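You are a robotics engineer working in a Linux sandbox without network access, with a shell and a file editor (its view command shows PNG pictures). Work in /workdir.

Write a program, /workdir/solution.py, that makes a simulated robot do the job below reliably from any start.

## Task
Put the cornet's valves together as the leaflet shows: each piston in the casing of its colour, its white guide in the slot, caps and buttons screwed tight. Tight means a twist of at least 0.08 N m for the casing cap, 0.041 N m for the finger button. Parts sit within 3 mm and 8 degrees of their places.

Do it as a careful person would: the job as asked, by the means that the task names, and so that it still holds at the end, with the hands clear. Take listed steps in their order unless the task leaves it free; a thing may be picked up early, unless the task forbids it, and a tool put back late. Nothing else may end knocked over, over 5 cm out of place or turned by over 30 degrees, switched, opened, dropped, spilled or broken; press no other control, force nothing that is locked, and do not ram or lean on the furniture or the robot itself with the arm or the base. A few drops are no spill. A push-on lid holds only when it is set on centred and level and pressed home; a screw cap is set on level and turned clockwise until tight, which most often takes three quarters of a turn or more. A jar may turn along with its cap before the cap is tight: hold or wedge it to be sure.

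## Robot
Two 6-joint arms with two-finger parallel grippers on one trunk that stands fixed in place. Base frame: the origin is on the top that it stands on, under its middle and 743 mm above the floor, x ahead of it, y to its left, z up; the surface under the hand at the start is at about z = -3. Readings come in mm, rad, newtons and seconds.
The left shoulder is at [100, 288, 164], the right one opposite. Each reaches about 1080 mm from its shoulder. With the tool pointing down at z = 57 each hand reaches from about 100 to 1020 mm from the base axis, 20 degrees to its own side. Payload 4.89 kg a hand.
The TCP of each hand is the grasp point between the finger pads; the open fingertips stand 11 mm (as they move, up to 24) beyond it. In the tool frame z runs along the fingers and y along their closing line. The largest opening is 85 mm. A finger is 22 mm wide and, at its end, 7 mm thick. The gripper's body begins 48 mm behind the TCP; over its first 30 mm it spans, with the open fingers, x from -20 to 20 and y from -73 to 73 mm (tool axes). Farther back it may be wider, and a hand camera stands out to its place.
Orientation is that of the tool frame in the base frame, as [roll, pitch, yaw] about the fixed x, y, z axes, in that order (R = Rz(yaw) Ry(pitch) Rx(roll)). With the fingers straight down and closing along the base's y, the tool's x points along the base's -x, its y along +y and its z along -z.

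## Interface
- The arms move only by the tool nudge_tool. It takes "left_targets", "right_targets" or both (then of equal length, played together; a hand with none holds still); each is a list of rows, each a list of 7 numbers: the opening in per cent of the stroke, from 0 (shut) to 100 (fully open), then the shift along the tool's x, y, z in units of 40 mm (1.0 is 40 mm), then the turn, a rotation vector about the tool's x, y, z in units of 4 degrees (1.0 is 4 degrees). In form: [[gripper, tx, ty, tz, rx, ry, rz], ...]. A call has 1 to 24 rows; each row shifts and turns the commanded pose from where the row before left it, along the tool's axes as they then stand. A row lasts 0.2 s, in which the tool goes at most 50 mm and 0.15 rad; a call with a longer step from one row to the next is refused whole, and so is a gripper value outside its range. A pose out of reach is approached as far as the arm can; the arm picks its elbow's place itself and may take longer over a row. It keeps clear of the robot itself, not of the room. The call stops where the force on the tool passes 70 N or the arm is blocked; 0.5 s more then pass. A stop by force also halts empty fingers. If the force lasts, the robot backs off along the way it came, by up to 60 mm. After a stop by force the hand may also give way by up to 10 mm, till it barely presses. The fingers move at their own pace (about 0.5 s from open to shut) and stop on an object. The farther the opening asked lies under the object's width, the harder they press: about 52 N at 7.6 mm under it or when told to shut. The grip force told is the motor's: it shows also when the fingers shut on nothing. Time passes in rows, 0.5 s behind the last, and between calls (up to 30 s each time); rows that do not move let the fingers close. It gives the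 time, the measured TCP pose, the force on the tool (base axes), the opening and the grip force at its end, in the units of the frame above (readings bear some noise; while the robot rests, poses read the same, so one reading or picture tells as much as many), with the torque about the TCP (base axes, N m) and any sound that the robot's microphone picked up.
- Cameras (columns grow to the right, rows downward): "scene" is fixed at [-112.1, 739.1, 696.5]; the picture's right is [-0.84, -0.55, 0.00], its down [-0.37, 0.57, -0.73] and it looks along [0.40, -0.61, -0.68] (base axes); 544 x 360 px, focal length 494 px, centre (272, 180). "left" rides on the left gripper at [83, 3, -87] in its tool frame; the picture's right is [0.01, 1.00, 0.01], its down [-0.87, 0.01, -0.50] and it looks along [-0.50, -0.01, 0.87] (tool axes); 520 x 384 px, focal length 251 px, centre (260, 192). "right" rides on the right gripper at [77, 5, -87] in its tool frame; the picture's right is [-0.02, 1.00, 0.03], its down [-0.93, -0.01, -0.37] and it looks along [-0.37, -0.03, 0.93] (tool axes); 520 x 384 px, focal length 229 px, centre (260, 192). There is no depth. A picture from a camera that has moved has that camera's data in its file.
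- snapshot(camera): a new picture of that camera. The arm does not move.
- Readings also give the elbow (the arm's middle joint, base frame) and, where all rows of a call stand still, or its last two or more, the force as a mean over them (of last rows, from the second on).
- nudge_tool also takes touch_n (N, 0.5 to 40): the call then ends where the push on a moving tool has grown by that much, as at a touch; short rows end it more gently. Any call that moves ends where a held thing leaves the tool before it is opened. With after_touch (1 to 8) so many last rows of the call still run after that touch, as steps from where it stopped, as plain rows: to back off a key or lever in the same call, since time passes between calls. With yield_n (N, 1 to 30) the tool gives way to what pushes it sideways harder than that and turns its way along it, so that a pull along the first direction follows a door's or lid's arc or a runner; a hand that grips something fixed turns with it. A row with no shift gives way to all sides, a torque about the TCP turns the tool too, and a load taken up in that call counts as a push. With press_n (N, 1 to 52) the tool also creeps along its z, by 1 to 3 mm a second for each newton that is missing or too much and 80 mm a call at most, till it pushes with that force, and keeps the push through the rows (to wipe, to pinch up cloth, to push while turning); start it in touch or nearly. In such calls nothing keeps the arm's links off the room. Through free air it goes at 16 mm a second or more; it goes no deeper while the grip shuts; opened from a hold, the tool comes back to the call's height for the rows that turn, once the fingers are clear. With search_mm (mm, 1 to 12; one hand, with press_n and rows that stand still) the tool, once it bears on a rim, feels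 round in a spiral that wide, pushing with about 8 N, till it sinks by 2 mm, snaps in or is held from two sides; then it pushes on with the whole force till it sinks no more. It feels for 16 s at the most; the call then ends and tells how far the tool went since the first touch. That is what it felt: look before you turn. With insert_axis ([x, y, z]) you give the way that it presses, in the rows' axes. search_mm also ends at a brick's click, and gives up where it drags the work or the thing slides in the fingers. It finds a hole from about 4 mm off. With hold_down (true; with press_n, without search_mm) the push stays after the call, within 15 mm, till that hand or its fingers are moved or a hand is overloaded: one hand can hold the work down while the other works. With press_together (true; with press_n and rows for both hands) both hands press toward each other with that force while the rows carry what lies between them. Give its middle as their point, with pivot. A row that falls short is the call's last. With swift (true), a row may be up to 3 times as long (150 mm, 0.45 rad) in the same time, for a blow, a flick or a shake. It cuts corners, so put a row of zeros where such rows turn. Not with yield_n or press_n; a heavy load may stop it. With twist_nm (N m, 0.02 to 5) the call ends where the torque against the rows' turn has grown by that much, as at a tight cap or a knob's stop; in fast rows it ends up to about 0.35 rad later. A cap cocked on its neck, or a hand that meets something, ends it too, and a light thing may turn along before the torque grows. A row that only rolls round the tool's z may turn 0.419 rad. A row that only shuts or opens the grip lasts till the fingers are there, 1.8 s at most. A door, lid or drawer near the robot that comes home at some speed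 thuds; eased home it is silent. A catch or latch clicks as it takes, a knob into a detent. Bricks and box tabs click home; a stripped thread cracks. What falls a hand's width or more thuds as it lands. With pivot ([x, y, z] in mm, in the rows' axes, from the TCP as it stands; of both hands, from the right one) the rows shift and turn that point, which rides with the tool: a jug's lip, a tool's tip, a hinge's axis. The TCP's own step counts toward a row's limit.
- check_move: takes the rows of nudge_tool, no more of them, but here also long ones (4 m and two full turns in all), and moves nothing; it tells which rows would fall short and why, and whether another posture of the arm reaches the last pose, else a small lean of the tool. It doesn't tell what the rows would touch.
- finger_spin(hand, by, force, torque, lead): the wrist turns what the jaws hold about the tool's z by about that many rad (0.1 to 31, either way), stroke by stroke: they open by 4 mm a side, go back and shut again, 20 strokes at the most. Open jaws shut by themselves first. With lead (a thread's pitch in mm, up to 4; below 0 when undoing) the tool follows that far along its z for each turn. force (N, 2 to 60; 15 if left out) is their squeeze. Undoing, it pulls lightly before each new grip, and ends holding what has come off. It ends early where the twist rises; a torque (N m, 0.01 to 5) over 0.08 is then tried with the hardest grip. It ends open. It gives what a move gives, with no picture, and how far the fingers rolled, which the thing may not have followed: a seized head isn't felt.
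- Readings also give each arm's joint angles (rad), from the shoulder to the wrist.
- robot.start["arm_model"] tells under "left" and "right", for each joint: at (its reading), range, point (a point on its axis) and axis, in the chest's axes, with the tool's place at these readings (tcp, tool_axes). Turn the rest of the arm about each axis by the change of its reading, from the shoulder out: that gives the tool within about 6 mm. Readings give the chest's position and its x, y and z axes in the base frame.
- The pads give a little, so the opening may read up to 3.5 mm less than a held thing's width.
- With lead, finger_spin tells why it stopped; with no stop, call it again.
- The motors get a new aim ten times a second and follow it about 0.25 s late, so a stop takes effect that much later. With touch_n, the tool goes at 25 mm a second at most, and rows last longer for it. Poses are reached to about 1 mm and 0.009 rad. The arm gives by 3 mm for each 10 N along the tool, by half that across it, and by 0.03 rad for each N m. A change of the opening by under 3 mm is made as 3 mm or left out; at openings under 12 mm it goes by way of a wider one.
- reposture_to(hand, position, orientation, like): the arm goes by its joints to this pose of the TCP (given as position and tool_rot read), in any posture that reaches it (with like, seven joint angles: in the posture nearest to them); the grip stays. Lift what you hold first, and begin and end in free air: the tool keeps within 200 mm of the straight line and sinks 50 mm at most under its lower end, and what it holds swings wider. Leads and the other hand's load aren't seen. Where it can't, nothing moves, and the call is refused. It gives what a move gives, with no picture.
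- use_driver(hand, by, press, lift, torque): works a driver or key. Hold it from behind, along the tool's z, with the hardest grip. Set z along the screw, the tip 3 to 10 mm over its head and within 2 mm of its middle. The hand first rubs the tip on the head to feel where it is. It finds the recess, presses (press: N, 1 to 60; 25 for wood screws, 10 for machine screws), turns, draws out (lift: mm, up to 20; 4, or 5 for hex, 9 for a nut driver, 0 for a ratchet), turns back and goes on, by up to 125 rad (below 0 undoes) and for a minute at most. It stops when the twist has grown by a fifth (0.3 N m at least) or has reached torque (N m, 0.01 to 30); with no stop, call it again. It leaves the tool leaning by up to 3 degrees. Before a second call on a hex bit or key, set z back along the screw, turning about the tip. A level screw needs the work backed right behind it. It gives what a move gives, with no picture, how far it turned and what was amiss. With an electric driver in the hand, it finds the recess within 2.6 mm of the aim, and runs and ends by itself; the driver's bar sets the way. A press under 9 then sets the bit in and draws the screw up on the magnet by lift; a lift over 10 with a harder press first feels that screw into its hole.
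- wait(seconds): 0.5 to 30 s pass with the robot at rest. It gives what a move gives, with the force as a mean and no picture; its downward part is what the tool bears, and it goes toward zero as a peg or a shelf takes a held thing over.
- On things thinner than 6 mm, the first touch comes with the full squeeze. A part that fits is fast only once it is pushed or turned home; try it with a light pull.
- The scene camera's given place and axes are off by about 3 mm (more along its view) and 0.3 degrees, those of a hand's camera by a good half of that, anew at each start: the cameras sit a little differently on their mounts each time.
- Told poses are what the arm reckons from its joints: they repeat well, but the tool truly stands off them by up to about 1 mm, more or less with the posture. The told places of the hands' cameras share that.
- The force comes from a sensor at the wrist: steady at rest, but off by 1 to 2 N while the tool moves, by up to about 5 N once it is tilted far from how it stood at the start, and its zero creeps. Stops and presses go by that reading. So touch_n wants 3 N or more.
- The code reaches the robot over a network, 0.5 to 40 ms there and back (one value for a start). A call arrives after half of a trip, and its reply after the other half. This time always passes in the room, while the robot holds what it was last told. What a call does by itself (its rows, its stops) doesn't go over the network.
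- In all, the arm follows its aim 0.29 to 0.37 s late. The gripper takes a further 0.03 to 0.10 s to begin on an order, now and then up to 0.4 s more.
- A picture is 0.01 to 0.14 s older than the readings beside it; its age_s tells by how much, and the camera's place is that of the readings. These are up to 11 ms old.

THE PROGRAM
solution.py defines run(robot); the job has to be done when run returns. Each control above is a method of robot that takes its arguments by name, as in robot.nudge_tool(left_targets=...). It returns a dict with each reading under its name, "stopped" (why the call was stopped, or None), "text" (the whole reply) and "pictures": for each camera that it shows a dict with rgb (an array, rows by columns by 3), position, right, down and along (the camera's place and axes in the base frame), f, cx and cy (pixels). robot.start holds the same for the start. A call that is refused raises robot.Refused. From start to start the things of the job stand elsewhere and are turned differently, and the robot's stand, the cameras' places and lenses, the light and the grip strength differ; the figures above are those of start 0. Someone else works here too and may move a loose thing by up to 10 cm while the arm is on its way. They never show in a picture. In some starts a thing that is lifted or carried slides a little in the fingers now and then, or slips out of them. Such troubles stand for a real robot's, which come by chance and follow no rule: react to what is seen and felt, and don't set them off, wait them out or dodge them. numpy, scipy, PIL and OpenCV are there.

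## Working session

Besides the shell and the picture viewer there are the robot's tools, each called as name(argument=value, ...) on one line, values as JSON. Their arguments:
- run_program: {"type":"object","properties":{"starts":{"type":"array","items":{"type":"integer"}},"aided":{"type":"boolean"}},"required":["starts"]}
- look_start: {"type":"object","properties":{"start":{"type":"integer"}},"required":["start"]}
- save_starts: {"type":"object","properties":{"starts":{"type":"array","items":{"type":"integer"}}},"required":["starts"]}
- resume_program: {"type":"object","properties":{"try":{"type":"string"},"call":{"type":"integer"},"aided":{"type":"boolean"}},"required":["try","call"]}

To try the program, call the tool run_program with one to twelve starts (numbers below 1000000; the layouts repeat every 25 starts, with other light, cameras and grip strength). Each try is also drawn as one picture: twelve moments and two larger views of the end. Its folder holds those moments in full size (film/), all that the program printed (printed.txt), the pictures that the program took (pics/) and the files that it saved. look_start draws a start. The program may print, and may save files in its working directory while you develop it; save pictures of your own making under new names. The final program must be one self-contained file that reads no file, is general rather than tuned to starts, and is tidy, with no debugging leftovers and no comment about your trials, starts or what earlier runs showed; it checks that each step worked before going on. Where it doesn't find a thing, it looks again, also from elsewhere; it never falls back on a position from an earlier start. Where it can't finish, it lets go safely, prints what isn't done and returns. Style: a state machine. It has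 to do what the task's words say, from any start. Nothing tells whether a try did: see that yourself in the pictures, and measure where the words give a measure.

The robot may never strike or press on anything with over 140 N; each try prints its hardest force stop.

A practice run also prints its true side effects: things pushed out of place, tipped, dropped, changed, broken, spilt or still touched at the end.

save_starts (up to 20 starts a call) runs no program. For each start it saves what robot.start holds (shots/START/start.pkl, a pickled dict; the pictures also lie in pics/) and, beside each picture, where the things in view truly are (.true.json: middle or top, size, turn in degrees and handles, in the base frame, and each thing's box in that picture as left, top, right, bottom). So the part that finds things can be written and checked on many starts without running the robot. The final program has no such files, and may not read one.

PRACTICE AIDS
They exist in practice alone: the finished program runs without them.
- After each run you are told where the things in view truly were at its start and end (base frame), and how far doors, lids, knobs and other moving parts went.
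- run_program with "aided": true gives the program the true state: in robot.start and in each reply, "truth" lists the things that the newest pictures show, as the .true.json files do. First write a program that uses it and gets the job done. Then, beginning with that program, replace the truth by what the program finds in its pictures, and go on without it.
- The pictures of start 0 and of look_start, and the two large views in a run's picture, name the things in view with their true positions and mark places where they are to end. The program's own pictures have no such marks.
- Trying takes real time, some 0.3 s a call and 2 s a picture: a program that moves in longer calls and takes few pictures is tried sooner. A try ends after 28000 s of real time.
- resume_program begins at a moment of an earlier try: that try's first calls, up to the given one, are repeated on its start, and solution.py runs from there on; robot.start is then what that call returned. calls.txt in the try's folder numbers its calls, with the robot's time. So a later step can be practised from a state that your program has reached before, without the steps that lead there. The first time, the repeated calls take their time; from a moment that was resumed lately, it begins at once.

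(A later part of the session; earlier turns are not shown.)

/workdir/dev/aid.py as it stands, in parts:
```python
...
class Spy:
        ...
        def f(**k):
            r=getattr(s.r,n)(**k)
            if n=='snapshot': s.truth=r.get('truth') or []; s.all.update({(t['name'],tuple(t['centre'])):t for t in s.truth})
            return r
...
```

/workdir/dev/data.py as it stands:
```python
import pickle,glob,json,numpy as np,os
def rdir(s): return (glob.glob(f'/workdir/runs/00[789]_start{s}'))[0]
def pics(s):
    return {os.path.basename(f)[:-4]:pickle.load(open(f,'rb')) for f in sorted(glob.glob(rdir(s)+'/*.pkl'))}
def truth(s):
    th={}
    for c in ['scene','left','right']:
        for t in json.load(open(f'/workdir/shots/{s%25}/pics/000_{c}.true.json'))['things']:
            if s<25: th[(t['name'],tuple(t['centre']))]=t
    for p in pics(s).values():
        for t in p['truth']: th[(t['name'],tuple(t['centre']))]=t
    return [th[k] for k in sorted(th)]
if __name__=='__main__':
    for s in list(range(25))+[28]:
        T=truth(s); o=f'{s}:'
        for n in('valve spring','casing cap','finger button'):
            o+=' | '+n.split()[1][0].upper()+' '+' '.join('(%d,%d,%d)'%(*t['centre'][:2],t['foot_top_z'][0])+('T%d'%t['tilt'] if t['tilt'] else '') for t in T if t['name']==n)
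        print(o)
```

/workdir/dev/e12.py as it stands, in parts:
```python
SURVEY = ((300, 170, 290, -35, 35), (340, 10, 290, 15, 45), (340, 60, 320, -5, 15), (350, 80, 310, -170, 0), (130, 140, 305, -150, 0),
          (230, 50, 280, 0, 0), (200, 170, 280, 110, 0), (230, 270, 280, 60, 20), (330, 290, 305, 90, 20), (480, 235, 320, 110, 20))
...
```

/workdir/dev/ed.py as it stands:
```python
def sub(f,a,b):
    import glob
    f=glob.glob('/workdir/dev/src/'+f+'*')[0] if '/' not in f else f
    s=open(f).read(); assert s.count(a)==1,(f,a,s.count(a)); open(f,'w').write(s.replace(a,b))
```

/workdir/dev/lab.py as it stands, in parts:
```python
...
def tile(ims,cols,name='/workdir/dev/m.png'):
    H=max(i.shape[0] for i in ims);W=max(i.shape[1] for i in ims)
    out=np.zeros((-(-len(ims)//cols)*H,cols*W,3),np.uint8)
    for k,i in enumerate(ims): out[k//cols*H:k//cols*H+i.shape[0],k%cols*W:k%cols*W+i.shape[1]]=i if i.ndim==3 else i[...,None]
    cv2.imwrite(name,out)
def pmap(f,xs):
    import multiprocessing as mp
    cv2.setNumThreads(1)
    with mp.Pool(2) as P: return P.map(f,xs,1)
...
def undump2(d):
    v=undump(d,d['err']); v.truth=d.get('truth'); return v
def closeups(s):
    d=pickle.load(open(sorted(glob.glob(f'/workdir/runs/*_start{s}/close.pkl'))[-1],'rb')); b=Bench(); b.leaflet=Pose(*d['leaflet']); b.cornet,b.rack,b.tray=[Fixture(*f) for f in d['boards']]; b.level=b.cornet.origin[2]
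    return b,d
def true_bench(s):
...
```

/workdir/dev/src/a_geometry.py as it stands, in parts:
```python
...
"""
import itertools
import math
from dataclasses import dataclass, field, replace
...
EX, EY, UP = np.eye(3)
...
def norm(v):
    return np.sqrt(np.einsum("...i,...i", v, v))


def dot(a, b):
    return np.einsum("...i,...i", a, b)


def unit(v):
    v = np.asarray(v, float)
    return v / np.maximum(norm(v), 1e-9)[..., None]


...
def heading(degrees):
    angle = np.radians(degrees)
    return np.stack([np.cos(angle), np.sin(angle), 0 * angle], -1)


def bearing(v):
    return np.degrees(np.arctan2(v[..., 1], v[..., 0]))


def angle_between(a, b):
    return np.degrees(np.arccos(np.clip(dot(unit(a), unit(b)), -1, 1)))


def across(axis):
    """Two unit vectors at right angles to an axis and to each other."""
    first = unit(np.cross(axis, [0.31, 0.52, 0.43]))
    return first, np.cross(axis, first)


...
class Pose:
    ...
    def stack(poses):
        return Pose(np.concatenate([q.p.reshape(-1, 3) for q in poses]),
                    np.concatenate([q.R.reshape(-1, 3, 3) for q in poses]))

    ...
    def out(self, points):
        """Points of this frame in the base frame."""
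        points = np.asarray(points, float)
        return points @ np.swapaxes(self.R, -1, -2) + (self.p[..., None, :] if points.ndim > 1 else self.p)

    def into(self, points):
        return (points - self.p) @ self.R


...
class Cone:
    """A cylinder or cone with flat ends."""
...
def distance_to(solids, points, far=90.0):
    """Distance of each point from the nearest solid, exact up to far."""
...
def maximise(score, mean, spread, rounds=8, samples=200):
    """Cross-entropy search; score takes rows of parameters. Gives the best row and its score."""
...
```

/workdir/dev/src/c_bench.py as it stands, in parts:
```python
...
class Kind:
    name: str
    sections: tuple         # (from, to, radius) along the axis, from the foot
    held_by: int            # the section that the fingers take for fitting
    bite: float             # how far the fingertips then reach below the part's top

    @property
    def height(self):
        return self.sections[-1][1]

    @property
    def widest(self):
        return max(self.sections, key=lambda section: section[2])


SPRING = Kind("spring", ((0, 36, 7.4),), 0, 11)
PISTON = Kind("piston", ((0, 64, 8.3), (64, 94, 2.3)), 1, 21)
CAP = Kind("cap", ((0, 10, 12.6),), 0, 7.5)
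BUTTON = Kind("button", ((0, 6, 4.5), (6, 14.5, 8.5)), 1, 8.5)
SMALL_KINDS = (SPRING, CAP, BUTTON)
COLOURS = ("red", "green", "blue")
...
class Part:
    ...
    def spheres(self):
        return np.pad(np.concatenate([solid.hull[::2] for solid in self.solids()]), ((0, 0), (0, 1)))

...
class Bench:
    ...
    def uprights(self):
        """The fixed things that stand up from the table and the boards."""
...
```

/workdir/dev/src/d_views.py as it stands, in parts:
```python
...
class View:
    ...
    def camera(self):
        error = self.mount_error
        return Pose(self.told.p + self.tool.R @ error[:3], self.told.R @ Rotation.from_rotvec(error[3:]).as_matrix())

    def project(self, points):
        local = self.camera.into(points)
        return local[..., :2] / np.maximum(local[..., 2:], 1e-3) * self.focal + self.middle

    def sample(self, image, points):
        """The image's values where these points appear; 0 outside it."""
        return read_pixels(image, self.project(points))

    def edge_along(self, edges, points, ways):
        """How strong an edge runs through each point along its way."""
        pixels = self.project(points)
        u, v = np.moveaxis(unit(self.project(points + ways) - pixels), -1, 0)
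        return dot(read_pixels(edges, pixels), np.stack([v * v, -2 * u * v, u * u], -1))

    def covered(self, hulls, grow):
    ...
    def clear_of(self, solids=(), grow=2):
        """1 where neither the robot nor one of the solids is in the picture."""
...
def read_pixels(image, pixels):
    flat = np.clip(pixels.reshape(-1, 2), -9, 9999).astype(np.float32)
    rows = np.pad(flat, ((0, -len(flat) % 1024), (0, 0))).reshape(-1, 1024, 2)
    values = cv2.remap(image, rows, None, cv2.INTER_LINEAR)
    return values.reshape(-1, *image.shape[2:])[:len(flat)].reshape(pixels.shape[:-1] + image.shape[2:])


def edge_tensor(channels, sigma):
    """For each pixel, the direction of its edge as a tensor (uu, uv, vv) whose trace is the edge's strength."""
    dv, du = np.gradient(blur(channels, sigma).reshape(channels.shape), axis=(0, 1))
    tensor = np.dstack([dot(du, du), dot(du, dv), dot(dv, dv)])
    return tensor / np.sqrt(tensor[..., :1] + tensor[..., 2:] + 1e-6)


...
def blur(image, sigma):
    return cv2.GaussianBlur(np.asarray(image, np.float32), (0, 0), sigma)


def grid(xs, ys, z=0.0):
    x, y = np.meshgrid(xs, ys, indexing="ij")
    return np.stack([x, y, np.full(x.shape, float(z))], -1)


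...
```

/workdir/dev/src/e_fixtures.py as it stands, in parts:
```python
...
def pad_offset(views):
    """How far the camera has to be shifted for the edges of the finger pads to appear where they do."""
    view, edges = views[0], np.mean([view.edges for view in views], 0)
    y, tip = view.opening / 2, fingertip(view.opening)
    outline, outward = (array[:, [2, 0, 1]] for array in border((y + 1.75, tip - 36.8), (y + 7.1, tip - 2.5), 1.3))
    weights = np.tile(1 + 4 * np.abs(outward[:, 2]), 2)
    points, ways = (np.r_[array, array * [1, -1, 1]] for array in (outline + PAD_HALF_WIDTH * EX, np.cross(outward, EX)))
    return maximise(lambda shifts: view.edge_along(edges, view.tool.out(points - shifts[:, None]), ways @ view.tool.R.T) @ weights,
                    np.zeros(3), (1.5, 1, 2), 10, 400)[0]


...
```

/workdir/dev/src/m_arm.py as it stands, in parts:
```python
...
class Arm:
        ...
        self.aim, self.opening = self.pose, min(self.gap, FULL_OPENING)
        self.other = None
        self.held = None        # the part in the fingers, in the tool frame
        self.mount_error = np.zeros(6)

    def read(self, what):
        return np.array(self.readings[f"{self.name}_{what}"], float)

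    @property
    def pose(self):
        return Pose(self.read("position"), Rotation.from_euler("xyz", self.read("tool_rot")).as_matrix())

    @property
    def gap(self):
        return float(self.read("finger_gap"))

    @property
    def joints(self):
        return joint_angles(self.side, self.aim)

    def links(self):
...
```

run_program(starts=[2,3,9,12,14,21,22,24], aided=true)

```text
start 2: the program ran to its end; ended at 506 s after 338 calls; force stops 0; side effects: none; picture: runs/028_start2/film.png
truly, at the start (base frame, mm): red piston middle [230.0, 252.0, 58.0], turned -50.0 degrees; green piston middle [285.0, 258.0, 58.0], turned -135.0 degrees; valve spring middle [327.0, 83.0, 17.0], turned 172.0 degrees; blue piston middle [176.0, 248.0, 58.0], turned -65.0 degrees; casing cap middle [88.0, -69.0, 4.0], turned -60.0 degrees; casing cap middle [487.0, -402.0, 4.0], turned 127.0 degrees; finger button middle [373.0, -427.0, 7.0], turned 82.0 degrees; casing cap middle [380.0, 53.0, 4.0], turned -71.0 degrees; leaflet middle [529.0, 37.0, 132.0], turned -87.0 degrees
truly, at the end (base frame, mm): valve spring middle [240.0, 339.0, 17.0], turned 28.0 degrees; red piston middle [230.0, 252.0, 58.0], turned -50.0 degrees; green piston middle [285.0, 258.0, 58.0], turned -135.0 degrees; valve spring middle [327.0, 83.0, 17.0], turned 172.0 degrees; blue piston middle [176.0, 248.0, 58.0], turned -65.0 degrees; casing cap middle [88.0, -69.0, 4.0], turned -60.0 degrees; finger button middle [318.0, -346.0, 15.0], turned -76.0 degrees; casing cap middle [487.0, -402.0, 4.0], turned 127.0 degrees; finger button middle [373.0, -427.0, 7.0], turned 82.0 degrees; casing cap middle [380.0, 53.0, 4.0], turned -71.0 degrees; finger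 button middle [146.0, -167.0, 8.0], turned -85.0 degrees
no way left 0
12 [] 505.6 16.398685252

start 3: the program ran to its end; ended at 483 s after 339 calls; force stops 0; side effects: none; picture: runs/028_start3/film.png
truly, at the start (base frame, mm): valve spring middle [69.0, 182.0, 15.0], turned -41.0 degrees; red piston middle [259.0, 393.0, 59.0], turned -60.0 degrees; green piston middle [200.0, 399.0, 59.0], turned -145.0 degrees; blue piston middle [318.0, 389.0, 59.0], turned -75.0 degrees; casing cap middle [164.0, -335.0, 2.0], turned -86.0 degrees; finger button middle [69.0, -146.0, 4.0], turned -90.0 degrees; casing cap middle [196.0, -193.0, 10.0], turned -98.0 degrees; finger button middle [317.0, -257.0, 5.0], turned 91.0 degrees; casing cap middle [60.0, -246.0, 2.0], turned 66.0 degrees; leaflet middle [437.0, -8.0, 129.0], turned -91.0 degrees
truly, at the end (base frame, mm): valve spring middle [69.0, 182.0, 15.0], turned -41.0 degrees; red piston middle [259.0, 393.0, 59.0], turned -60.0 degrees; green piston middle [200.0, 399.0, 59.0], turned -145.0 degrees; valve spring middle [167.0, 496.0, 15.0], turned 20.0 degrees; blue piston middle [318.0, 389.0, 59.0], turned -75.0 degrees; casing cap middle [164.0, -335.0, 2.0], turned -86.0 degrees; finger button middle [69.0, -146.0, 4.0], turned -90.0 degrees; casing cap middle [252.0, -218.0, 10.0], turned -97.0 degrees; casing cap middle [60.0, -246.0, 2.0], turned 66.0 degrees
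no way left 0
12 [('casing cap', (252.0, -218.0, 10.0))] 483.1 13.657856157

start 9: the program ran to its end; ended at 509 s after 333 calls; force stops 0; side effects: none; picture: runs/028_start9/film.png
truly, at the start (base frame, mm): valve spring middle [346.0, 114.0, 11.0], turned -169.0 degrees; red piston middle [311.0, 362.0, 50.0], turned -55.0 degrees; valve spring middle [370.0, 443.0, 11.0], turned -166.0 degrees; green piston middle [257.0, 363.0, 50.0], turned -140.0 degrees; valve spring middle [122.0, 84.0, 11.0], turned 45.0 degrees; blue piston middle [204.0, 362.0, 50.0], turned -70.0 degrees; casing cap middle [146.0, -338.0, -2.0], turned -42.0 degrees; casing cap middle [321.0, -388.0, -2.0], turned -9.0 degrees; finger button middle [380.0, -116.0, 0.0], turned -93.0 degrees; casing cap middle [81.0, -63.0, -2.0], turned 122.0 degrees; finger button middle [304.0, 38.0, 0.0], turned -92.0 degrees; leaflet middle [487.0, 133.0, 126.0], turned -89.0 degrees
truly, at the end (base frame, mm): valve spring middle [346.0, 114.0, 11.0], turned -169.0 degrees; red piston middle [311.0, 362.0, 50.0], turned -55.0 degrees; valve spring middle [370.0, 443.0, 11.0], turned -166.0 degrees; green piston middle [257.0, 363.0, 50.0], turned -140.0 degrees; valve spring middle [122.0, 84.0, 11.0], turned 45.0 degrees; blue piston middle [204.0, 362.0, 50.0], turned -70.0 degrees; finger button middle [284.0, -201.0, 9.0], turned -70.0 degrees; casing cap middle [321.0, -388.0, -2.0], turned -9.0 degrees; finger button middle [380.0, -116.0, 0.0], turned -93.0 degrees; casing cap middle [81.0, -63.0, -2.0], turned 122.0 degrees; finger button middle [304.0, 38.0, 0.0], turned -92.0 degrees; leaflet middle [487.0, 133.0, 126.0], turned -89.0 degrees
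no way right 0
no way left 0
12 [] 508.8 16.949066286

start 12: the program ran to its end; ended at 476 s after 337 calls; force stops 0; side effects: none; picture: runs/028_start12/film.png
truly, at the start (base frame, mm): valve spring middle [384.0, 113.0, 11.0], turned -9.0 degrees; red piston middle [183.0, 286.0, 53.0], turned -51.0 degrees; valve spring middle [343.0, 142.0, 11.0], turned -39.0 degrees; green piston middle [239.0, 291.0, 53.0], turned -136.0 degrees; valve spring middle [364.0, -104.0, 11.0], turned 155.0 degrees; blue piston middle [296.0, 294.0, 53.0], turned -66.0 degrees; casing cap middle [379.0, -194.0, -2.0], turned 12.0 degrees; casing cap middle [112.0, -133.0, -2.0], turned 133.0 degrees; finger button middle [155.0, -236.0, 0.0], turned -166.0 degrees; casing cap middle [51.0, -240.0, -2.0], turned 150.0 degrees; leaflet middle [551.0, -24.0, 126.0], turned -76.0 degrees
truly, at the end (base frame, mm): valve spring middle [384.0, 113.0, 11.0], turned -9.0 degrees; red piston middle [183.0, 286.0, 53.0], turned -51.0 degrees; valve spring middle [343.0, 142.0, 11.0], turned -39.0 degrees; green piston middle [239.0, 291.0, 53.0], turned -136.0 degrees; valve spring middle [364.0, -104.0, 11.0], turned 155.0 degrees; blue piston middle [296.0, 294.0, 53.0], turned -66.0 degrees; casing cap middle [379.0, -194.0, -2.0], turned 12.0 degrees; finger button middle [307.0, -325.0, 8.0], turned -154.0 degrees; casing cap middle [112.0, -133.0, -2.0], turned 133.0 degrees; finger button middle [155.0, -236.0, 0.0], turned -166.0 degrees; casing cap middle [51.0, -240.0, -2.0], turned 150.0 degrees; finger button middle [319.0, -420.0, 0.0], turned -43.0 degrees; leaflet middle [551.0, -24.0, 126.0], turned -76.0 degrees
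no way left 0
12 [] 475.5 14.143355682

start 14: the program ran to its end; ended at 506 s after 336 calls; force stops 0; side effects: none; picture: runs/028_start14/film.png
truly, at the start (base frame, mm): valve spring middle [386.0, 157.0, 10.0], turned 163.0 degrees; red piston middle [250.0, 283.0, 50.0], turned -52.0 degrees; valve spring middle [130.0, 26.0, 10.0], turned -167.0 degrees; green piston middle [304.0, 288.0, 50.0], turned -137.0 degrees; blue piston middle [196.0, 280.0, 50.0], turned -67.0 degrees; finger button middle [163.0, -262.0, -1.0], turned -133.0 degrees; casing cap middle [313.0, -237.0, 2.0], turned -95.0 degrees; casing cap middle [404.0, -8.0, -3.0], turned -124.0 degrees; finger button middle [362.0, -275.0, 7.0], turned 20.0 degrees; leaflet middle [574.0, -6.0, 125.0], turned -83.0 degrees; pick tin middle [769.0, 511.0, 1.0], turned -42.0 degrees; earplug case middle [851.0, 405.0, 3.0], turned -129.0 degrees; pitchpipe middle [867.0, 519.0, 1.0], turned -128.0 degrees
truly, at the end (base frame, mm): valve spring middle [386.0, 157.0, 10.0], turned 163.0 degrees; red piston middle [250.0, 283.0, 50.0], turned -52.0 degrees; valve spring middle [130.0, 26.0, 10.0], turned -167.0 degrees; green piston middle [304.0, 288.0, 50.0], turned -137.0 degrees; valve spring middle [330.0, 55.0, 10.0], turned 28.0 degrees; blue piston middle [196.0, 280.0, 50.0], turned -67.0 degrees; casing cap middle [345.0, -47.0, -3.0], turned -33.0 degrees; finger button middle [163.0, -262.0, -1.0], turned -133.0 degrees; casing cap middle [313.0, -237.0, 2.0], turned -95.0 degrees; finger button middle [334.0, -111.0, -1.0], turned -149.0 degrees; casing cap middle [404.0, -8.0, -3.0], turned -124.0 degrees; finger button middle [362.0, -275.0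, 7.0], turned 20.0 degrees; leaflet middle [574.0, -6.0, 125.0], turned -83.0 degrees
no way right 0
no way left 0
12 [] 506.4 13.805447507

start 21: the program ran to its end; ended at 524 s after 341 calls; force stops 0; side effects: none; picture: runs/028_start21/film.png
truly, at the start (base frame, mm): red piston middle [208.0, 290.0, 53.0], turned -53.0 degrees; valve spring middle [383.0, 57.0, 11.0], turned -158.0 degrees; green piston middle [263.0, 293.0, 53.0], turned -138.0 degrees; blue piston middle [320.0, 294.0, 53.0], turned -68.0 degrees; casing cap middle [445.0, -264.0, -2.0], turned 95.0 degrees; finger button middle [347.0, -389.0, 1.0], turned -116.0 degrees; casing cap middle [331.0, 35.0, -2.0], turned -5.0 degrees; leaflet middle [525.0, 109.0, 126.0], turned -89.0 degrees
truly, at the end (base frame, mm): valve spring middle [200.0, 325.0, 19.0], turned -171.0 degrees; red piston middle [208.0, 290.0, 53.0], turned -53.0 degrees; green piston middle [263.0, 293.0, 53.0], turned -138.0 degrees; valve spring middle [225.0, 370.0, 11.0], turned -116.0 degrees; blue piston middle [320.0, 294.0, 53.0], turned -68.0 degrees; casing cap middle [126.0, -288.0, -2.0], turned 97.0 degrees; finger button middle [256.0, -210.0, 1.0], turned -12.0 degrees; casing cap middle [445.0, -264.0, -2.0], turned 95.0 degrees; finger button middle [347.0, -389.0, 1.0], turned -116.0 degrees; finger button middle [257.0, -401.0, 1.0], turned 156.0 degrees; leaflet middle [525.0, 109.0, 126.0], turned -89.0 degrees
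no way left 0
12 [] 523.9 13.402419335

start 22: the program ran to its end; ended at 484 s after 331 calls; force stops 0; side effects: none; picture: runs/028_start22/film.png
truly, at the start (base frame, mm): red piston middle [248.0, 275.0, 58.0], turned -58.0 degrees; valve spring middle [324.0, 365.0, 16.0], turned -133.0 degrees; green piston middle [304.0, 273.0, 58.0], turned -143.0 degrees; valve spring middle [330.0, 96.0, 16.0], turned 119.0 degrees; blue piston middle [192.0, 278.0, 58.0], turned -73.0 degrees; finger button middle [361.0, -280.0, 5.0], turned -31.0 degrees; casing cap middle [304.0, 10.0, 3.0], turned 54.0 degrees; leaflet middle [479.0, 23.0, 131.0], turned -100.0 degrees
truly, at the end (base frame, mm): valve spring middle [272.0, 140.0, 16.0], turned -49.0 degrees; red piston middle [248.0, 275.0, 58.0], turned -58.0 degrees; valve spring middle [324.0, 365.0, 16.0], turned -133.0 degrees; green piston middle [304.0, 273.0, 58.0], turned -143.0 degrees; valve spring middle [330.0, 96.0, 16.0], turned 119.0 degrees; blue piston middle [192.0, 278.0, 58.0], turned -73.0 degrees; casing cap middle [319.0, -268.0, 8.0], turned -167.0 degrees; finger button middle [361.0, -280.0, 5.0], turned -31.0 degrees; finger button middle [100.0, -202.0, 5.0], turned -154.0 degrees; casing cap middle [304.0, 10.0, 3.0], turned 54.0 degrees; finger button middle [278.0, -312.0, 13.0], turned 66.0 degrees
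no way left 0
12 [] 484.1 13.990260007

start 24: the program ran to its end; ended at 509 s after 341 calls; force stops 0; side effects: none; picture: runs/028_start24/film.png
truly, at the start (base frame, mm): red piston middle [249.0, 343.0, 52.0], turned -54.0 degrees; green piston middle [194.0, 342.0, 52.0], turned -139.0 degrees; valve spring middle [394.0, 300.0, 11.0], turned 148.0 degrees; blue piston middle [305.0, 345.0, 52.0], turned -69.0 degrees; casing cap middle [418.0, -185.0, -2.0], turned -81.0 degrees; casing cap middle [397.0, -46.0, -2.0], turned 52.0 degrees; finger button middle [333.0, -346.0, 0.0], turned -69.0 degrees; casing cap middle [188.0, -184.0, 3.0], turned 137.0 degrees; finger button middle [152.0, -242.0, 0.0], turned 61.0 degrees; leaflet middle [556.0, 24.0, 126.0], turned -84.0 degrees
truly, at the end (base frame, mm): valve spring middle [340.0, -36.0, 11.0], turned 55.0 degrees; red piston middle [249.0, 343.0, 52.0], turned -54.0 degrees; valve spring middle [218.0, 399.0, 0.0], turned -167.0 degrees; green piston middle [194.0, 342.0, 52.0], turned -139.0 degrees; blue piston middle [305.0, 345.0, 52.0], turned -69.0 degrees; casing cap middle [418.0, -185.0, -2.0], turned -81.0 degrees; finger button middle [233.0, -52.0, 12.0], turned 13.0 degrees; casing cap middle [397.0, -46.0, -2.0], turned 52.0 degrees; finger button middle [333.0, -346.0, 0.0], turned -69.0 degrees; casing cap middle [188.0, -184.0, 3.0], turned 137.0 degrees; finger button middle [152.0, -242.0, 0.0], turned 61.0 degrees; leaflet middle [556.0, 24.0, 126.0], turned -84.0 degrees
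no way left 0
12 [] 509.1 14.168856567
```

```bash
cd /workdir; sed -i 's/(300, 170, 290, -35, 35)/(300, 158, 290, -35, 35)/' dev/e12.py && cat >> dev/lab.py <<'E'
def crop(v,c,r=26,n=120,pts=None,gain=True):
    uv=v.project(c); k=n/2/(r*v.focal/norm(v.camera.p-c)); up=unit(v.project(c+UP)-uv); M=k*np.array([[-up[1],up[0]],[-up[0],-up[1]]]); M=np.c_[M,n/2-M@uv]
    im=cv2.warpAffine(v.rgb[...,::-1],M,(n,n),flags=cv2.INTER_CUBIC)
    if gain: im=(255*(im/255.)**min(1,np.log(.42)/np.log(np.median(im)/255+.01))).astype(np.uint8)
    if pts is not None:
        for p in v.project(pts)@M[:,:2].T+M[:,2]:
            x,y=np.rint(p).astype(int)
            if 0<=x<n and 0<=y<n: im[y,x]=(255,0,255)
    return im
E
cat > dev/t.py <<'E'
exec(open('dev/lab.py').read())
ims=[]
for s in (2,14,24):
    b,d=closeups(s)
    for t,vs in sorted(d['parts'],key=lambda x:x[0]['name'].split()[1]):
        ims+=[crop(undump2(x),np.array(t['centre'])+UP*15*('piston' in t['name'])) for x in vs]
tile(ims,12)
E
python dev/t.py
```

```text
(no output)
```

View /workdir/dev/m.png

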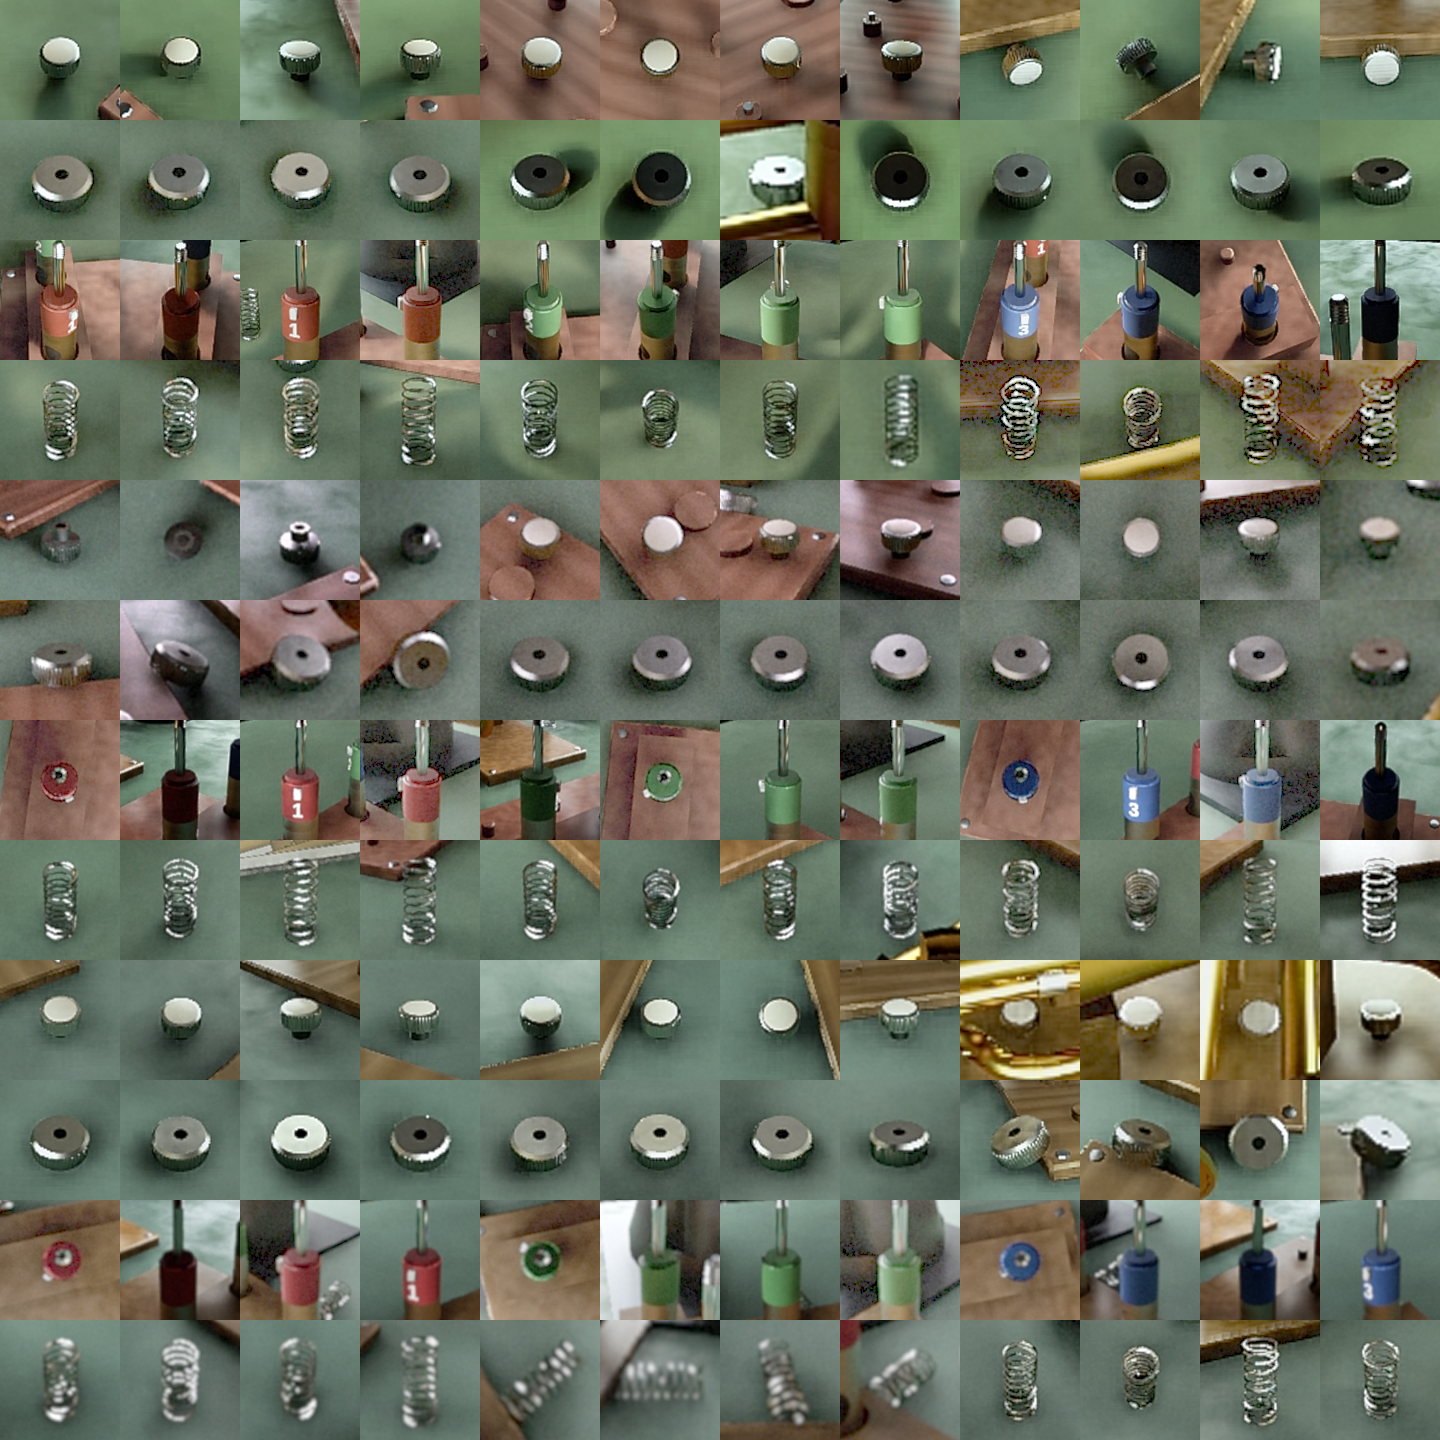

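```bash
cd /workdir && cat > dev/t.py <<'E'
exec(open('dev/lab.py').read())
def emap(v,s):
    T=edge_tensor(np.dstack([v.shade,.5*blur(v.tint,1)]),s); m=T[...,:1]+T[...,2:]; return T/(m+.08)
R={'cap':[(5,10.3),(5,2.9)],'button':[(7.2,7.6)],'spring':[(17.5,7.4),(17.5,6),(-17.5,7.4)],'piston':[(17,8),(-1,8.3)]}
acc={}
ph=heading(np.arange(0,360,12.))
def one(s):
  b,d=closeups(s); k=b.size; out=[]
  for t,vs in d['parts']:
    n=t['name'].split()[1]; vs=[undump2(x) for x in vs]
    if t['tilt'] or not any(x['centre']==t['centre'] for x in vs[-1].truth): continue
    E=[emap(v,.6) for v in vs]; P=np.concatenate([(ph*r+h*UP)*k for h,r in R[n]]); W=np.tile(np.cross(UP,ph),(len(R[n]),1))
    c0=np.array(t['centre']); c,_=maximise(lambda r:sum(v.edge_along(e,P+r[:,None],W).mean(1) for v,e in zip(vs,E))-.01*norm(r-c0)**2,c0,[.6,.6,.6],6,100)
    H={'cap':8,'button':10,'spring':21,'piston':50}[n]; rr,hh=np.meshgrid(np.arange(0,15,.1),np.linspace(H,-H,200)); A=np.zeros((3,)+rr.shape)
    for v,e in zip(vs,E):
        az=bearing(v.camera.p-c)
        for j,angs in enumerate((np.arange(-80,81,20),np.arange(100,261,20),(-90,90))):
            for a in angs:
                u=heading(az+a); A[j]+=v.edge_along(e,c+k*(rr[...,None]*u+hh[...,None]*UP),np.cross(UP,u) if j<2 else UP)/len(angs)/len(vs)
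    out.append((n,A,c-c0))
  return out
O=sum(pmap(one,[2,3,5,9,12,14,21,22,24]),[]); ims=[]
for n in R:
    A=np.mean([o[1] for o in O if o[0]==n],0); D=np.array([o[2] for o in O if o[0]==n]); print(n,len(D),D.mean(0),D.std(0))
    H={'cap':8,'button':10,'spring':21,'piston':50}[n]
    for j in range(3):
        pk=np.argwhere((A[j]==ndimage.maximum_filter(A[j],9))&(A[j]>.25)); print('  ',j,' '.join('(h%.1f r%.1f %.2f)'%(H-p[0]*2*H/199,p[1]*.1,A[j][tuple(p)]) for p in pk[:12]))
        ims.append(cv2.resize(cv2.applyColorMap(np.clip(A[j]*380,0,255).astype(np.uint8),cv2.COLORMAP_TURBO),None,fx=1.3,fy=1.3))
tile(ims,6)
E
OMP_NUM_THREADS=1 python dev/t.py
```

```text
cap 22 [-0.02 -0.12 -0.31] [0.38 0.38 0.31]
   0 (h7.2 r0.0 0.43) (h4.9 r10.7 0.63) (h4.8 r2.6 0.81) (h3.0 r12.6 0.68) (h-0.4 r1.9 0.30) (h-4.8 r12.5 0.62) (h-5.6 r2.7 0.40) (h-8.0 r3.9 0.40) (h-8.0 r7.4 0.39) (h-8.0 r13.9 0.35)
   1 (h5.3 r10.7 0.61) (h5.1 r2.5 0.81) (h2.7 r0.0 0.42) (h-2.4 r3.3 0.35) (h-8.0 r0.0 0.32) (h-8.0 r8.1 0.25) (h-8.0 r13.7 0.33)
   2 (h4.9 r2.7 0.77) (h3.6 r10.8 0.54) (h1.9 r12.6 0.58) (h-2.3 r12.4 0.50) (h-3.9 r11.6 0.47) (h-4.7 r12.8 0.51) (h-6.4 r12.8 0.51) (h-8.0 r14.9 0.26)
button 19 [-0.42 -0.1  -0.87] [0.51 0.59 0.51]
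   0 (h7.1 r7.6 0.72) (h-0.6 r8.2 0.49) (h-3.2 r4.2 0.40) (h-5.3 r0.5 0.33) (h-6.9 r4.0 0.47) (h-9.1 r7.1 0.34) (h-9.9 r6.1 0.34)
   1 (h7.4 r7.5 0.75) (h2.9 r0.0 0.25) (h-0.9 r9.1 0.40) (h-1.3 r0.0 0.29) (h-5.6 r0.0 0.33) (h-7.5 r4.3 0.34) (h-9.9 r0.0 0.32) (h-10.0 r7.8 0.33)
   2 (h6.9 r7.6 0.65) (h3.2 r8.7 0.52) (h-0.2 r8.4 0.55) (h-6.7 r4.7 0.34)
spring 26 [-0.19  0.03 -0.13] [0.43 0.53 0.58]
   0 (h20.8 r0.0 0.36) (h19.3 r0.0 0.37) (h17.6 r7.4 0.50) (h14.2 r0.0 0.37) (h13.2 r0.0 0.38) (h13.2 r5.8 0.44) (h12.8 r3.2 0.41) (h12.1 r0.7 0.38) (h11.9 r7.2 0.44) (h11.1 r5.6 0.43) (h9.8 r3.3 0.39) (h9.4 r7.3 0.44)
   1 (h18.0 r7.1 0.57) (h14.2 r5.0 0.46) (h11.9 r3.7 0.45) (h11.7 r7.5 0.45) (h9.4 r5.5 0.43) (h8.5 r0.7 0.37) (h8.3 r3.3 0.41) (h7.3 r7.4 0.42) (h4.5 r3.8 0.40) (h4.1 r7.5 0.41) (h3.5 r6.0 0.40) (h2.2 r4.3 0.41)
   2 (h17.2 r7.4 0.56) (h11.9 r7.2 0.51) (h9.8 r5.6 0.41) (h9.4 r7.2 0.52) (h9.2 r3.3 0.30) (h7.7 r7.3 0.52) (h5.4 r7.3 0.51) (h3.5 r7.3 0.52) (h-1.4 r7.3 0.54) (h-4.5 r7.4 0.51) (h-6.6 r7.3 0.52) (h-8.1 r7.4 0.52)
piston 27 [ 0.57 -0.19 -0.19] [0.41 0.69 0.39]
   0 (h49.5 r9.4 0.25) (h49.0 r7.0 0.29) (h48.5 r6.1 0.29) (h47.0 r0.0 0.43) (h47.0 r1.2 0.45) (h40.5 r1.2 0.48) (h40.5 r2.3 0.44) (h29.9 r2.4 0.32) (h29.4 r1.1 0.28) (h24.4 r7.8 0.33) (h18.8 r2.2 0.53) (h16.8 r7.8 0.57)
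   1 (h50.0 r4.6 0.28) (h47.0 r0.9 0.53) (h46.5 r2.0 0.56) (h46.0 r4.3 0.34) (h39.4 r1.3 0.43) (h38.9 r2.6 0.40) (h38.4 r5.5 0.27) (h31.9 r2.3 0.30) (h27.9 r2.5 0.30) (h19.3 r0.0 0.39) (h18.8 r2.4 0.38) (h17.8 r7.5 0.55)
   2 (h44.0 r2.3 0.61) (h42.0 r1.3 0.68) (h35.4 r2.3 0.66) (h27.4 r2.3 0.66) (h18.8 r2.3 0.52) (h18.8 r6.7 0.46) (h15.8 r8.1 0.59) (h7.3 r2.9 0.29) (h7.3 r8.2 0.64) (h1.8 r8.2 0.63) (h0.3 r4.1 0.30) (h-0.3 r0.6 0.28)
```

View /workdir/dev/m.png

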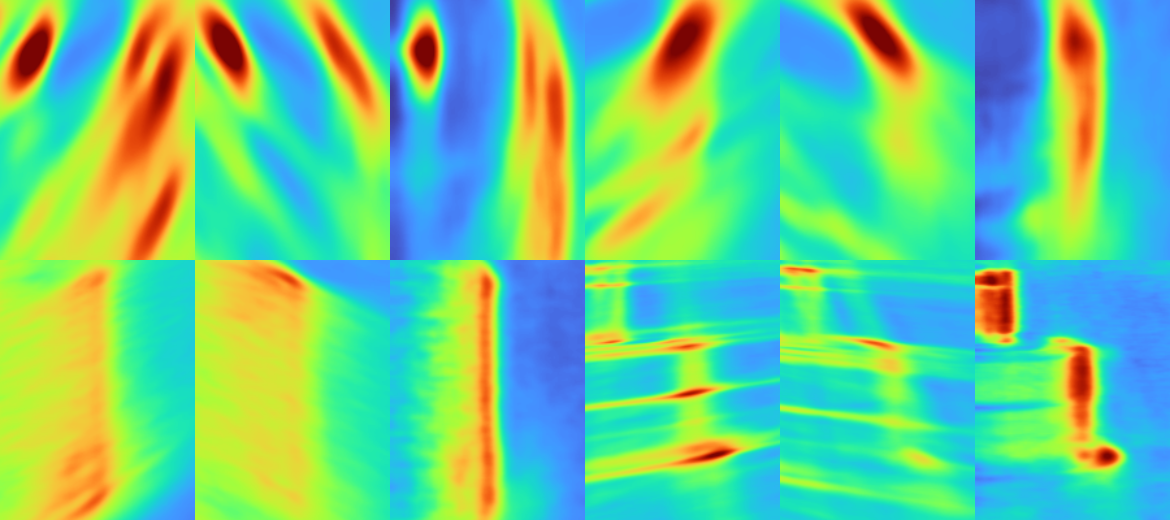

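```bash
cd /workdir && python - <<'E'
exec(open('dev/ed.py').read())
sub('c_',"""    bite: float             # how far the fingertips then reach below the part's top
""","""    bite: float             # how far the fingertips then reach below the part's top
    rings: tuple            # (height, radius, weight) of the circles that show as edges
    plain: tuple = ()       # (height, radius) of circles on faces without any edge
""")
sub('c_',"""SPRING = Kind("spring", ((0, 36, 7.4),), 0, 11)
PISTON = Kind("piston", ((0, 64, 8.3), (64, 94, 2.3)), 1, 21)
CAP = Kind("cap", ((0, 10, 12.6),), 0, 7.5)
BUTTON = Kind("button", ((0, 6, 4.5), (6, 14.5, 8.5)), 1, 8.5)
""","""SPRING = Kind("spring", ((0, 36, 7.4),), 0, 11, ((0, 7.3, 1), (36, 7.3, 1)))
PISTON = Kind("piston", ((0, 64, 8.3), (64, 94, 2.3)), 1, 21, ((0, 8.3, 1), (45.5, 8.3, 1), (64, 7.8, 1), (94, 2, 2)), ((52, 8.3), (57, 8.3)))
CAP = Kind("cap", ((0, 10, 12.6),), 0, 7.5, ((0, 12.6, 1), (0, 10.7, 0.5), (8, 12.6, 0.6), (10, 10.7, 1), (10, 2.6, 3)), ((10, 6.7),))
BUTTON = Kind("button", ((0, 6, 4.2), (6, 14, 8.5)), 1, 8.5, ((0, 4.1, 1), (0, 2, 1), (6, 8.4, 1), (14, 7.6, 1.3)), ((14, 3.5),))
""")
E
cat > dev/src/f_parts.py <<'E'


# ---------------------------------------------------------------------------- recognising the parts

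# What a probe adds to the evidence: weights of the edge along it, of any edge, of tangled edges; and a constant.
EDGE, QUIET, TANGLED = np.array([[1.5, -0.5, 0, -0.22], [0, -0.5, 0, 0.13], [0, 0, 0.6, -0.17]])
VIEW_ANGLES = np.arange(0, 181, 4)


@functools.cache
def probes(kind):
    """Where a part shows edges and where it shows none, in a frame whose x is turned toward the camera.

    Gives the probes' places, directions and scoring, and their weights for each angle between axis and sight.
    """
    rows = []

    def ring(height, radius, scoring, weight, outside=False, step=3.0):
        ways = heading(np.linspace(0, 360, max(8, round(2 * math.pi * radius / step)), endpoint=False))
        rows.extend((radius * way + height * UP, np.cross(UP, way), scoring, weight * 2 * math.pi * radius / len(ways), outside) for way in ways)

    for height, radius, weight in kind.rings:
        ring(height, radius, EDGE, weight)
    for height, radius in kind.plain:
        ring(height, radius, QUIET, 1, step=5)
    for low, high, radius in kind.sections:
        count = max(3, round((high - low) / 5))
        for height, sign in itertools.product(np.linspace(low, high, 2 * count + 1)[1::2], (-1, 1)):
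            rows.append(((0, sign * radius, height), UP, EDGE, (high - low) / count, False))
            rows.append(((0, sign * (radius + 3.5), height), UP, QUIET, (high - low) / count, True))
            if kind is SPRING:
                rows.extend(((x, sign * y, height), EY, TANGLED, 3, False) for x, y in ((0, 5), (4, 2), (-4, 2)))
        ring(low - 2.5, radius + 2.5, QUIET, 1, True, 5)
        ring(high + 2.5, radius + 2.5, QUIET, 1, True, 5)
    places, ways, scoring, lengths, outside = (np.array(column, float) for column in zip(*rows))
    sights = heading(VIEW_ANGLES)[:, [1, 2, 0]]
    rays = places[:, None] + sights[:, None, None] * np.arange(-40, 40, 0.5)[:, None]
    gaps = distance_to([Cone(low * UP, high * UP, radius) for low, high, radius in kind.sections], rays)
    shown = np.where(outside, gaps.min(-1) > 2.3, (gaps[..., 80:].min(-1) > -0.25) | (scoring[:, 2] > 0))
    return places - kind.height / 2 * UP, ways, scoring, shown * lengths * norm(np.cross(ways, sights[:, None]))


def evidence(views, kind, size, centres, axes, smear=0.0):
    """How strongly the views speak for a part at each of these centres; axes is one axis or one for each centre."""
    places, ways, scoring, weights = probes(kind)
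    total = 0
    for view in views:
        sight = unit(view.camera.p - centres)
        side = unit(np.cross(axes, sight) + 1e-6)
        frames = np.stack([np.cross(side, axes), side, axes + 0 * side], -2)
        edges = view.edges(round(smear * view.focal / norm(view.camera.p - centres.mean(0)), 1))
        along, strength, tangle, clear = view.read_edges(edges, centres[:, None] + size * places @ frames, ways @ frames)
        values = along * scoring[:, 0] + strength * scoring[:, 1] + tangle * scoring[:, 2] + clear * scoring[:, 3]
        index = angle_between(axes, sight)[:, None] / VIEW_ANGLES[1] * 0.9999
        below = index[:, 0].astype(int)
        total = total + dot(values, weights[below] * (1 - index % 1) + weights[below + 1] * (index % 1))
    return total / len(views)


def refine(views, part, shift, lean):
    """The part moved and tilted, by about that many mm and degrees, to where it matches best; and the evidence for it."""
    sideways = np.radians(across(part.axis))
    best, spread = np.zeros(5), np.r_[np.broadcast_to(shift, 3), lean, lean]
    for smear, share in ((0.8, 1), (0, 0.35)):
        best, score = maximise(lambda rows: evidence(views, part.kind, part.size, part.centre + rows[:, :3],
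                                                     unit(part.axis + rows[:, 3:] @ sideways), smear), best, share * spread, 5, 100)
    return replace(part, centre=part.centre + best[:3], axis=unit(part.axis + best[3:] @ sideways)), score


def resting_height(kind, axis):
    """How high a part's centre is over its lowest point."""
    return max(radius * norm(axis[:2]) - (height - kind.height / 2) * axis[2]
               for *ends, radius in kind.sections for height in ends)


def resting_axes(kind):
    """The ways that a part may stand, lie or lean, in groups."""
    if kind is PISTON:
        return [[UP], heading(np.arange(0, 360, 8))]
    if kind is SPRING:
        return [[UP], heading(np.arange(0, 180, 15))]
    leaning = unit(UP + 0.45 * heading(np.arange(0, 360, 45)))
    return [[UP], [-UP], heading(np.arange(0, 360, 24)), np.r_[leaning, -leaning]]


def recognise(views, bench, spot, kinds=SMALL_KINDS, reach=10.0):
    """The parts that may be near a spot, with the evidence for each, the likeliest first."""
    floor = spot * [1, 1, 0] + grid(*[np.arange(-reach, reach + 1, 2)] * 2).reshape(-1, 3)
    floor[:, 2] = bench.floor(floor)
    found = []
    for kind in kinds:
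        for group in resting_axes(kind):
            guesses = []
            for axis in group:
                centres = floor + bench.size * resting_height(kind, axis) * UP
                scores = evidence(views, kind, bench.size, centres, axis, 1.2)
                guesses.append((scores.max(), Part(kind, bench.size, centres[np.argmax(scores)], axis)))
            found.append(refine(views, max(guesses, key=lambda guess: guess[0])[1], (1.5, 1.5, 2.5), 7))
    return sorted(found, key=lambda fit: -fit[1])
E
python - <<'E'
exec(open('/workdir/dev/ed.py').read())
sub('a_',"import itertools\n","import functools\nimport itertools\n")
sub('d_',"""    @property
    def edges(self):
        return edge_tensor(np.sqrt(self.rgb.mean(-1))[..., None], 0.7)

""","""    @functools.cached_property
    def sharp_edges(self):
        tensor = edge_tensor(np.dstack([self.shade, 0.5 * blur(self.tint, 1)]), 0.6)
        strength = tensor[..., :1] + tensor[..., 2:]
        tensor *= strength / (strength ** 2 + (0.025 + 2.5 * np.percentile(strength[:200], 30)) ** 2)
        uu, uv, vv = np.moveaxis(blur(tensor, 2), -1, 0)
        return np.dstack([tensor, uu + vv - np.hypot(uu - vv, 2 * uv), np.ones_like(uu)]) * self.clear_of()[..., None]

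    @functools.lru_cache(12)
    def edges(self, smear):
        \"\"\"For each pixel: its edge as a tensor of strength 0 to 1, how tangled the edges round it are, and 1 if it is free.\"\"\"
        return blur(self.sharp_edges, smear) if smear else self.sharp_edges

""")
sub('d_',"""    def edge_along(self, edges, points, ways):
        \"\"\"How strong an edge runs through each point along its way.\"\"\"
        pixels = self.project(points)
        u, v = np.moveaxis(unit(self.project(points + ways) - pixels), -1, 0)
        return dot(read_pixels(edges, pixels), np.stack([v * v, -2 * u * v, u * u], -1))
""","""    def read_edges(self, edges, points, ways):
        \"\"\"At each point: the strength of the edge along its way, that of any edge, and the map's other channels.\"\"\"
        camera = self.camera
        x, y, z = np.moveaxis(camera.into(points), -1, 0).astype(np.float32)
        a, b, c = np.moveaxis(ways @ camera.R, -1, 0).astype(np.float32)
        u, v = a * z - x * c, b * z - y * c
        pixels = np.stack([x, y], -1) * (self.focal / np.maximum(z, 1))[..., None] + np.float32(self.middle)
        uu, uv, vv, *others = np.moveaxis(read_pixels(edges, pixels), -1, 0)
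        return (uu * v * v - 2 * uv * u * v + vv * u * u) / (u * u + v * v + 1e-6), uu + vv, *others
""")
sub('d_',"""    values = cv2.remap(image, rows, None, cv2.INTER_LINEAR)
""","""    values = cv2.remap(image, rows, None, cv2.INTER_LINEAR)
""")
sub('e_',"np.mean([view.edges for view in views], 0)","sum(edge_tensor(np.sqrt(view.rgb.mean(-1, keepdims=True)), 0.7) for view in views)")
sub('e_',"view.edge_along(edges, view.tool.out(points - shifts[:, None]), ways @ view.tool.R.T) @ weights","view.read_edges(edges, view.tool.out(points - shifts[:, None]), ways @ view.tool.R.T)[0] @ weights")
E
cat > dev/t_rec.py <<'E'
exec(open('dev/lab.py').read())
def nm(p): return p.kind.name[0]+'%d'%p.tilt
def one(s):
  b,d=closeups(s); out=[]; b.level=true_bench(s).level; rng=np.random.default_rng(s)
  for t,vs in d['parts']:
    n=t['name'].split()[1]; vs=[undump2(x) for x in vs]
    if n=='piston' or not any(x['centre']==t['centre'] for x in vs[-1].truth): continue
    c=np.array(t['centre']); t0=time.time(); F=recognise(vs,b,c+rng.uniform(-5,5,3)); p,sc=F[0]
    alt=[f for f in F if f[0].kind is not p.kind or (angle_between(f[0].axis,p.axis)>20 and p.kind is not SPRING)][0]
    ok=p.kind.name==n and abs(p.tilt-t['tilt'])<8 and norm(p.centre-c)<2
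    out.append((1,ok,n[0]+str(t['tilt']),nm(p),sc,nm(alt[0]),alt[1],p.centre-c,time.time()-t0,[crop(v,c,pts=p.spheres()[:,:3]) for v in vs]))
    if len(sys.argv)>1:
        C=c+45*heading(np.arange(0,360,20.)); C=[x for x in C if min(norm((x-u['centre'])[:2]) for u in d['truth'])>35 and distance_to(b.uprights(),x)>12]
        x=max(C,key=lambda x:sum(v.sample(v.edges(8),x)[3] for v in vs)); p,sc=recognise(vs,b,x)[0]
        out.append((0,0,'-',nm(p),sc,'',0,0,0,[crop(v,p.centre,pts=p.spheres()[:,:3]) for v in vs]))
  return out
O=sum(pmap(one,[2,3,5,9,12,14,21,22,24]),[]); P=[o for o in O if o[0]]; N=sorted([o for o in O if not o[0]],key=lambda o:-o[4])
for k in 'scb':
    X=sorted([o for o in P if o[2][0]==k],key=lambda o:o[4]); print(k,np.mean([o[7] for o in X if o[1]],0),np.std([o[7] for o in X if o[1]],0),' '.join('%s%s:%d/%s:%d'%('' if o[1] else '!!'+o[2]+'>',*o[3:7]) for o in X))
print('neg',' '.join('%s:%d'%o[3:5] for o in N[:25]),'time',np.mean([o[8] for o in P]))
tile(sum([o[9] for o in [o for o in P if not o[1]][:9]+N[:9]],[]) or [np.zeros((9,9))],12)
E
OMP_NUM_THREADS=1 python dev/t_rec.py n
```

```text
s [-0.07 -0.1  -0.34] [0.39 0.51 0.48] !!s90>s93:36/b143:10 s1:42/b11:14 s4:47/b2:20 s1:47/b7:11 s1:47/b159:10 s1:50/b169:12 s0:51/b143:10 s1:52/b3:5 !!s0>s1:53/c153:14 s0:55/c153:12 s1:55/b160:10 s1:55/b167:17 s0:56/b1:13 s3:57/c104:8 s0:58/b139:13 s0:58/b3:17 s1:59/b1:23 s0:65/b3:14 s1:65/b8:25 s0:68/b168:14 s1:69/b1:19 s0:70/b10:18 s1:71/b147:18 s0:73/c155:15 s0:75/b7:20 s1:76/b7:19 s0:79/b170:24
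c [-0.16 -0.07 -0.35] [0.45 0.39 0.38] c1:39/c173:27 c4:61/c171:35 c24:63/c161:33 c22:66/c157:37 c27:70/c156:39 c2:71/c173:54 c0:79/c173:49 c2:81/c176:34 c29:83/c160:48 c2:83/c175:46 c1:85/c169:46 c1:86/c175:48 c1:89/c178:52 c1:91/c175:54 c1:93/c179:52 c2:94/c178:57 c6:94/c176:51 c3:95/c177:54 c2:95/c179:52 c1:96/c179:52 c0:98/c177:58 c1:98/c177:57 c0:100/c177:60 c0:103/c177:58 c0:105/c174:62 c2:109/c176:69
b [-0.16 -0.01 -0.25] [0.46 0.37 0.51] b88:14/s95:9 b85:17/c148:13 b176:18/s91:14 b85:20/c167:14 b89:31/s107:16 !!b0>b6:32/c169:25 b176:35/b1:27 b5:35/b170:17 b176:37/b1:27 b4:37/b161:16 b1:38/c163:20 b6:38/b170:18 !!b180>c172:39/c1:36 b1:40/b173:21 b2:42/b176:22 b2:43/c150:36 b7:44/c166:24 b4:45/b169:26 b3:45/c152:30 b1:45/b177:23 b2:45/b173:28 b1:45/b175:24 b3:45/b176:25 b4:46/c171:15 b7:46/b173:29 b1:48/b165:20 b2:50/b178:24
neg c133:27 c136:26 c141:22 c138:19 c154:19 c85:18 c145:16 s93:16 c106:16 c32:16 c135:16 c153:16 c133:15 c70:15 c143:14 c173:14 c92:14 b174:14 c4:14 c120:13 c135:13 c139:13 c135:13 c89:12 c151:12 time 0.7787647992372513
```

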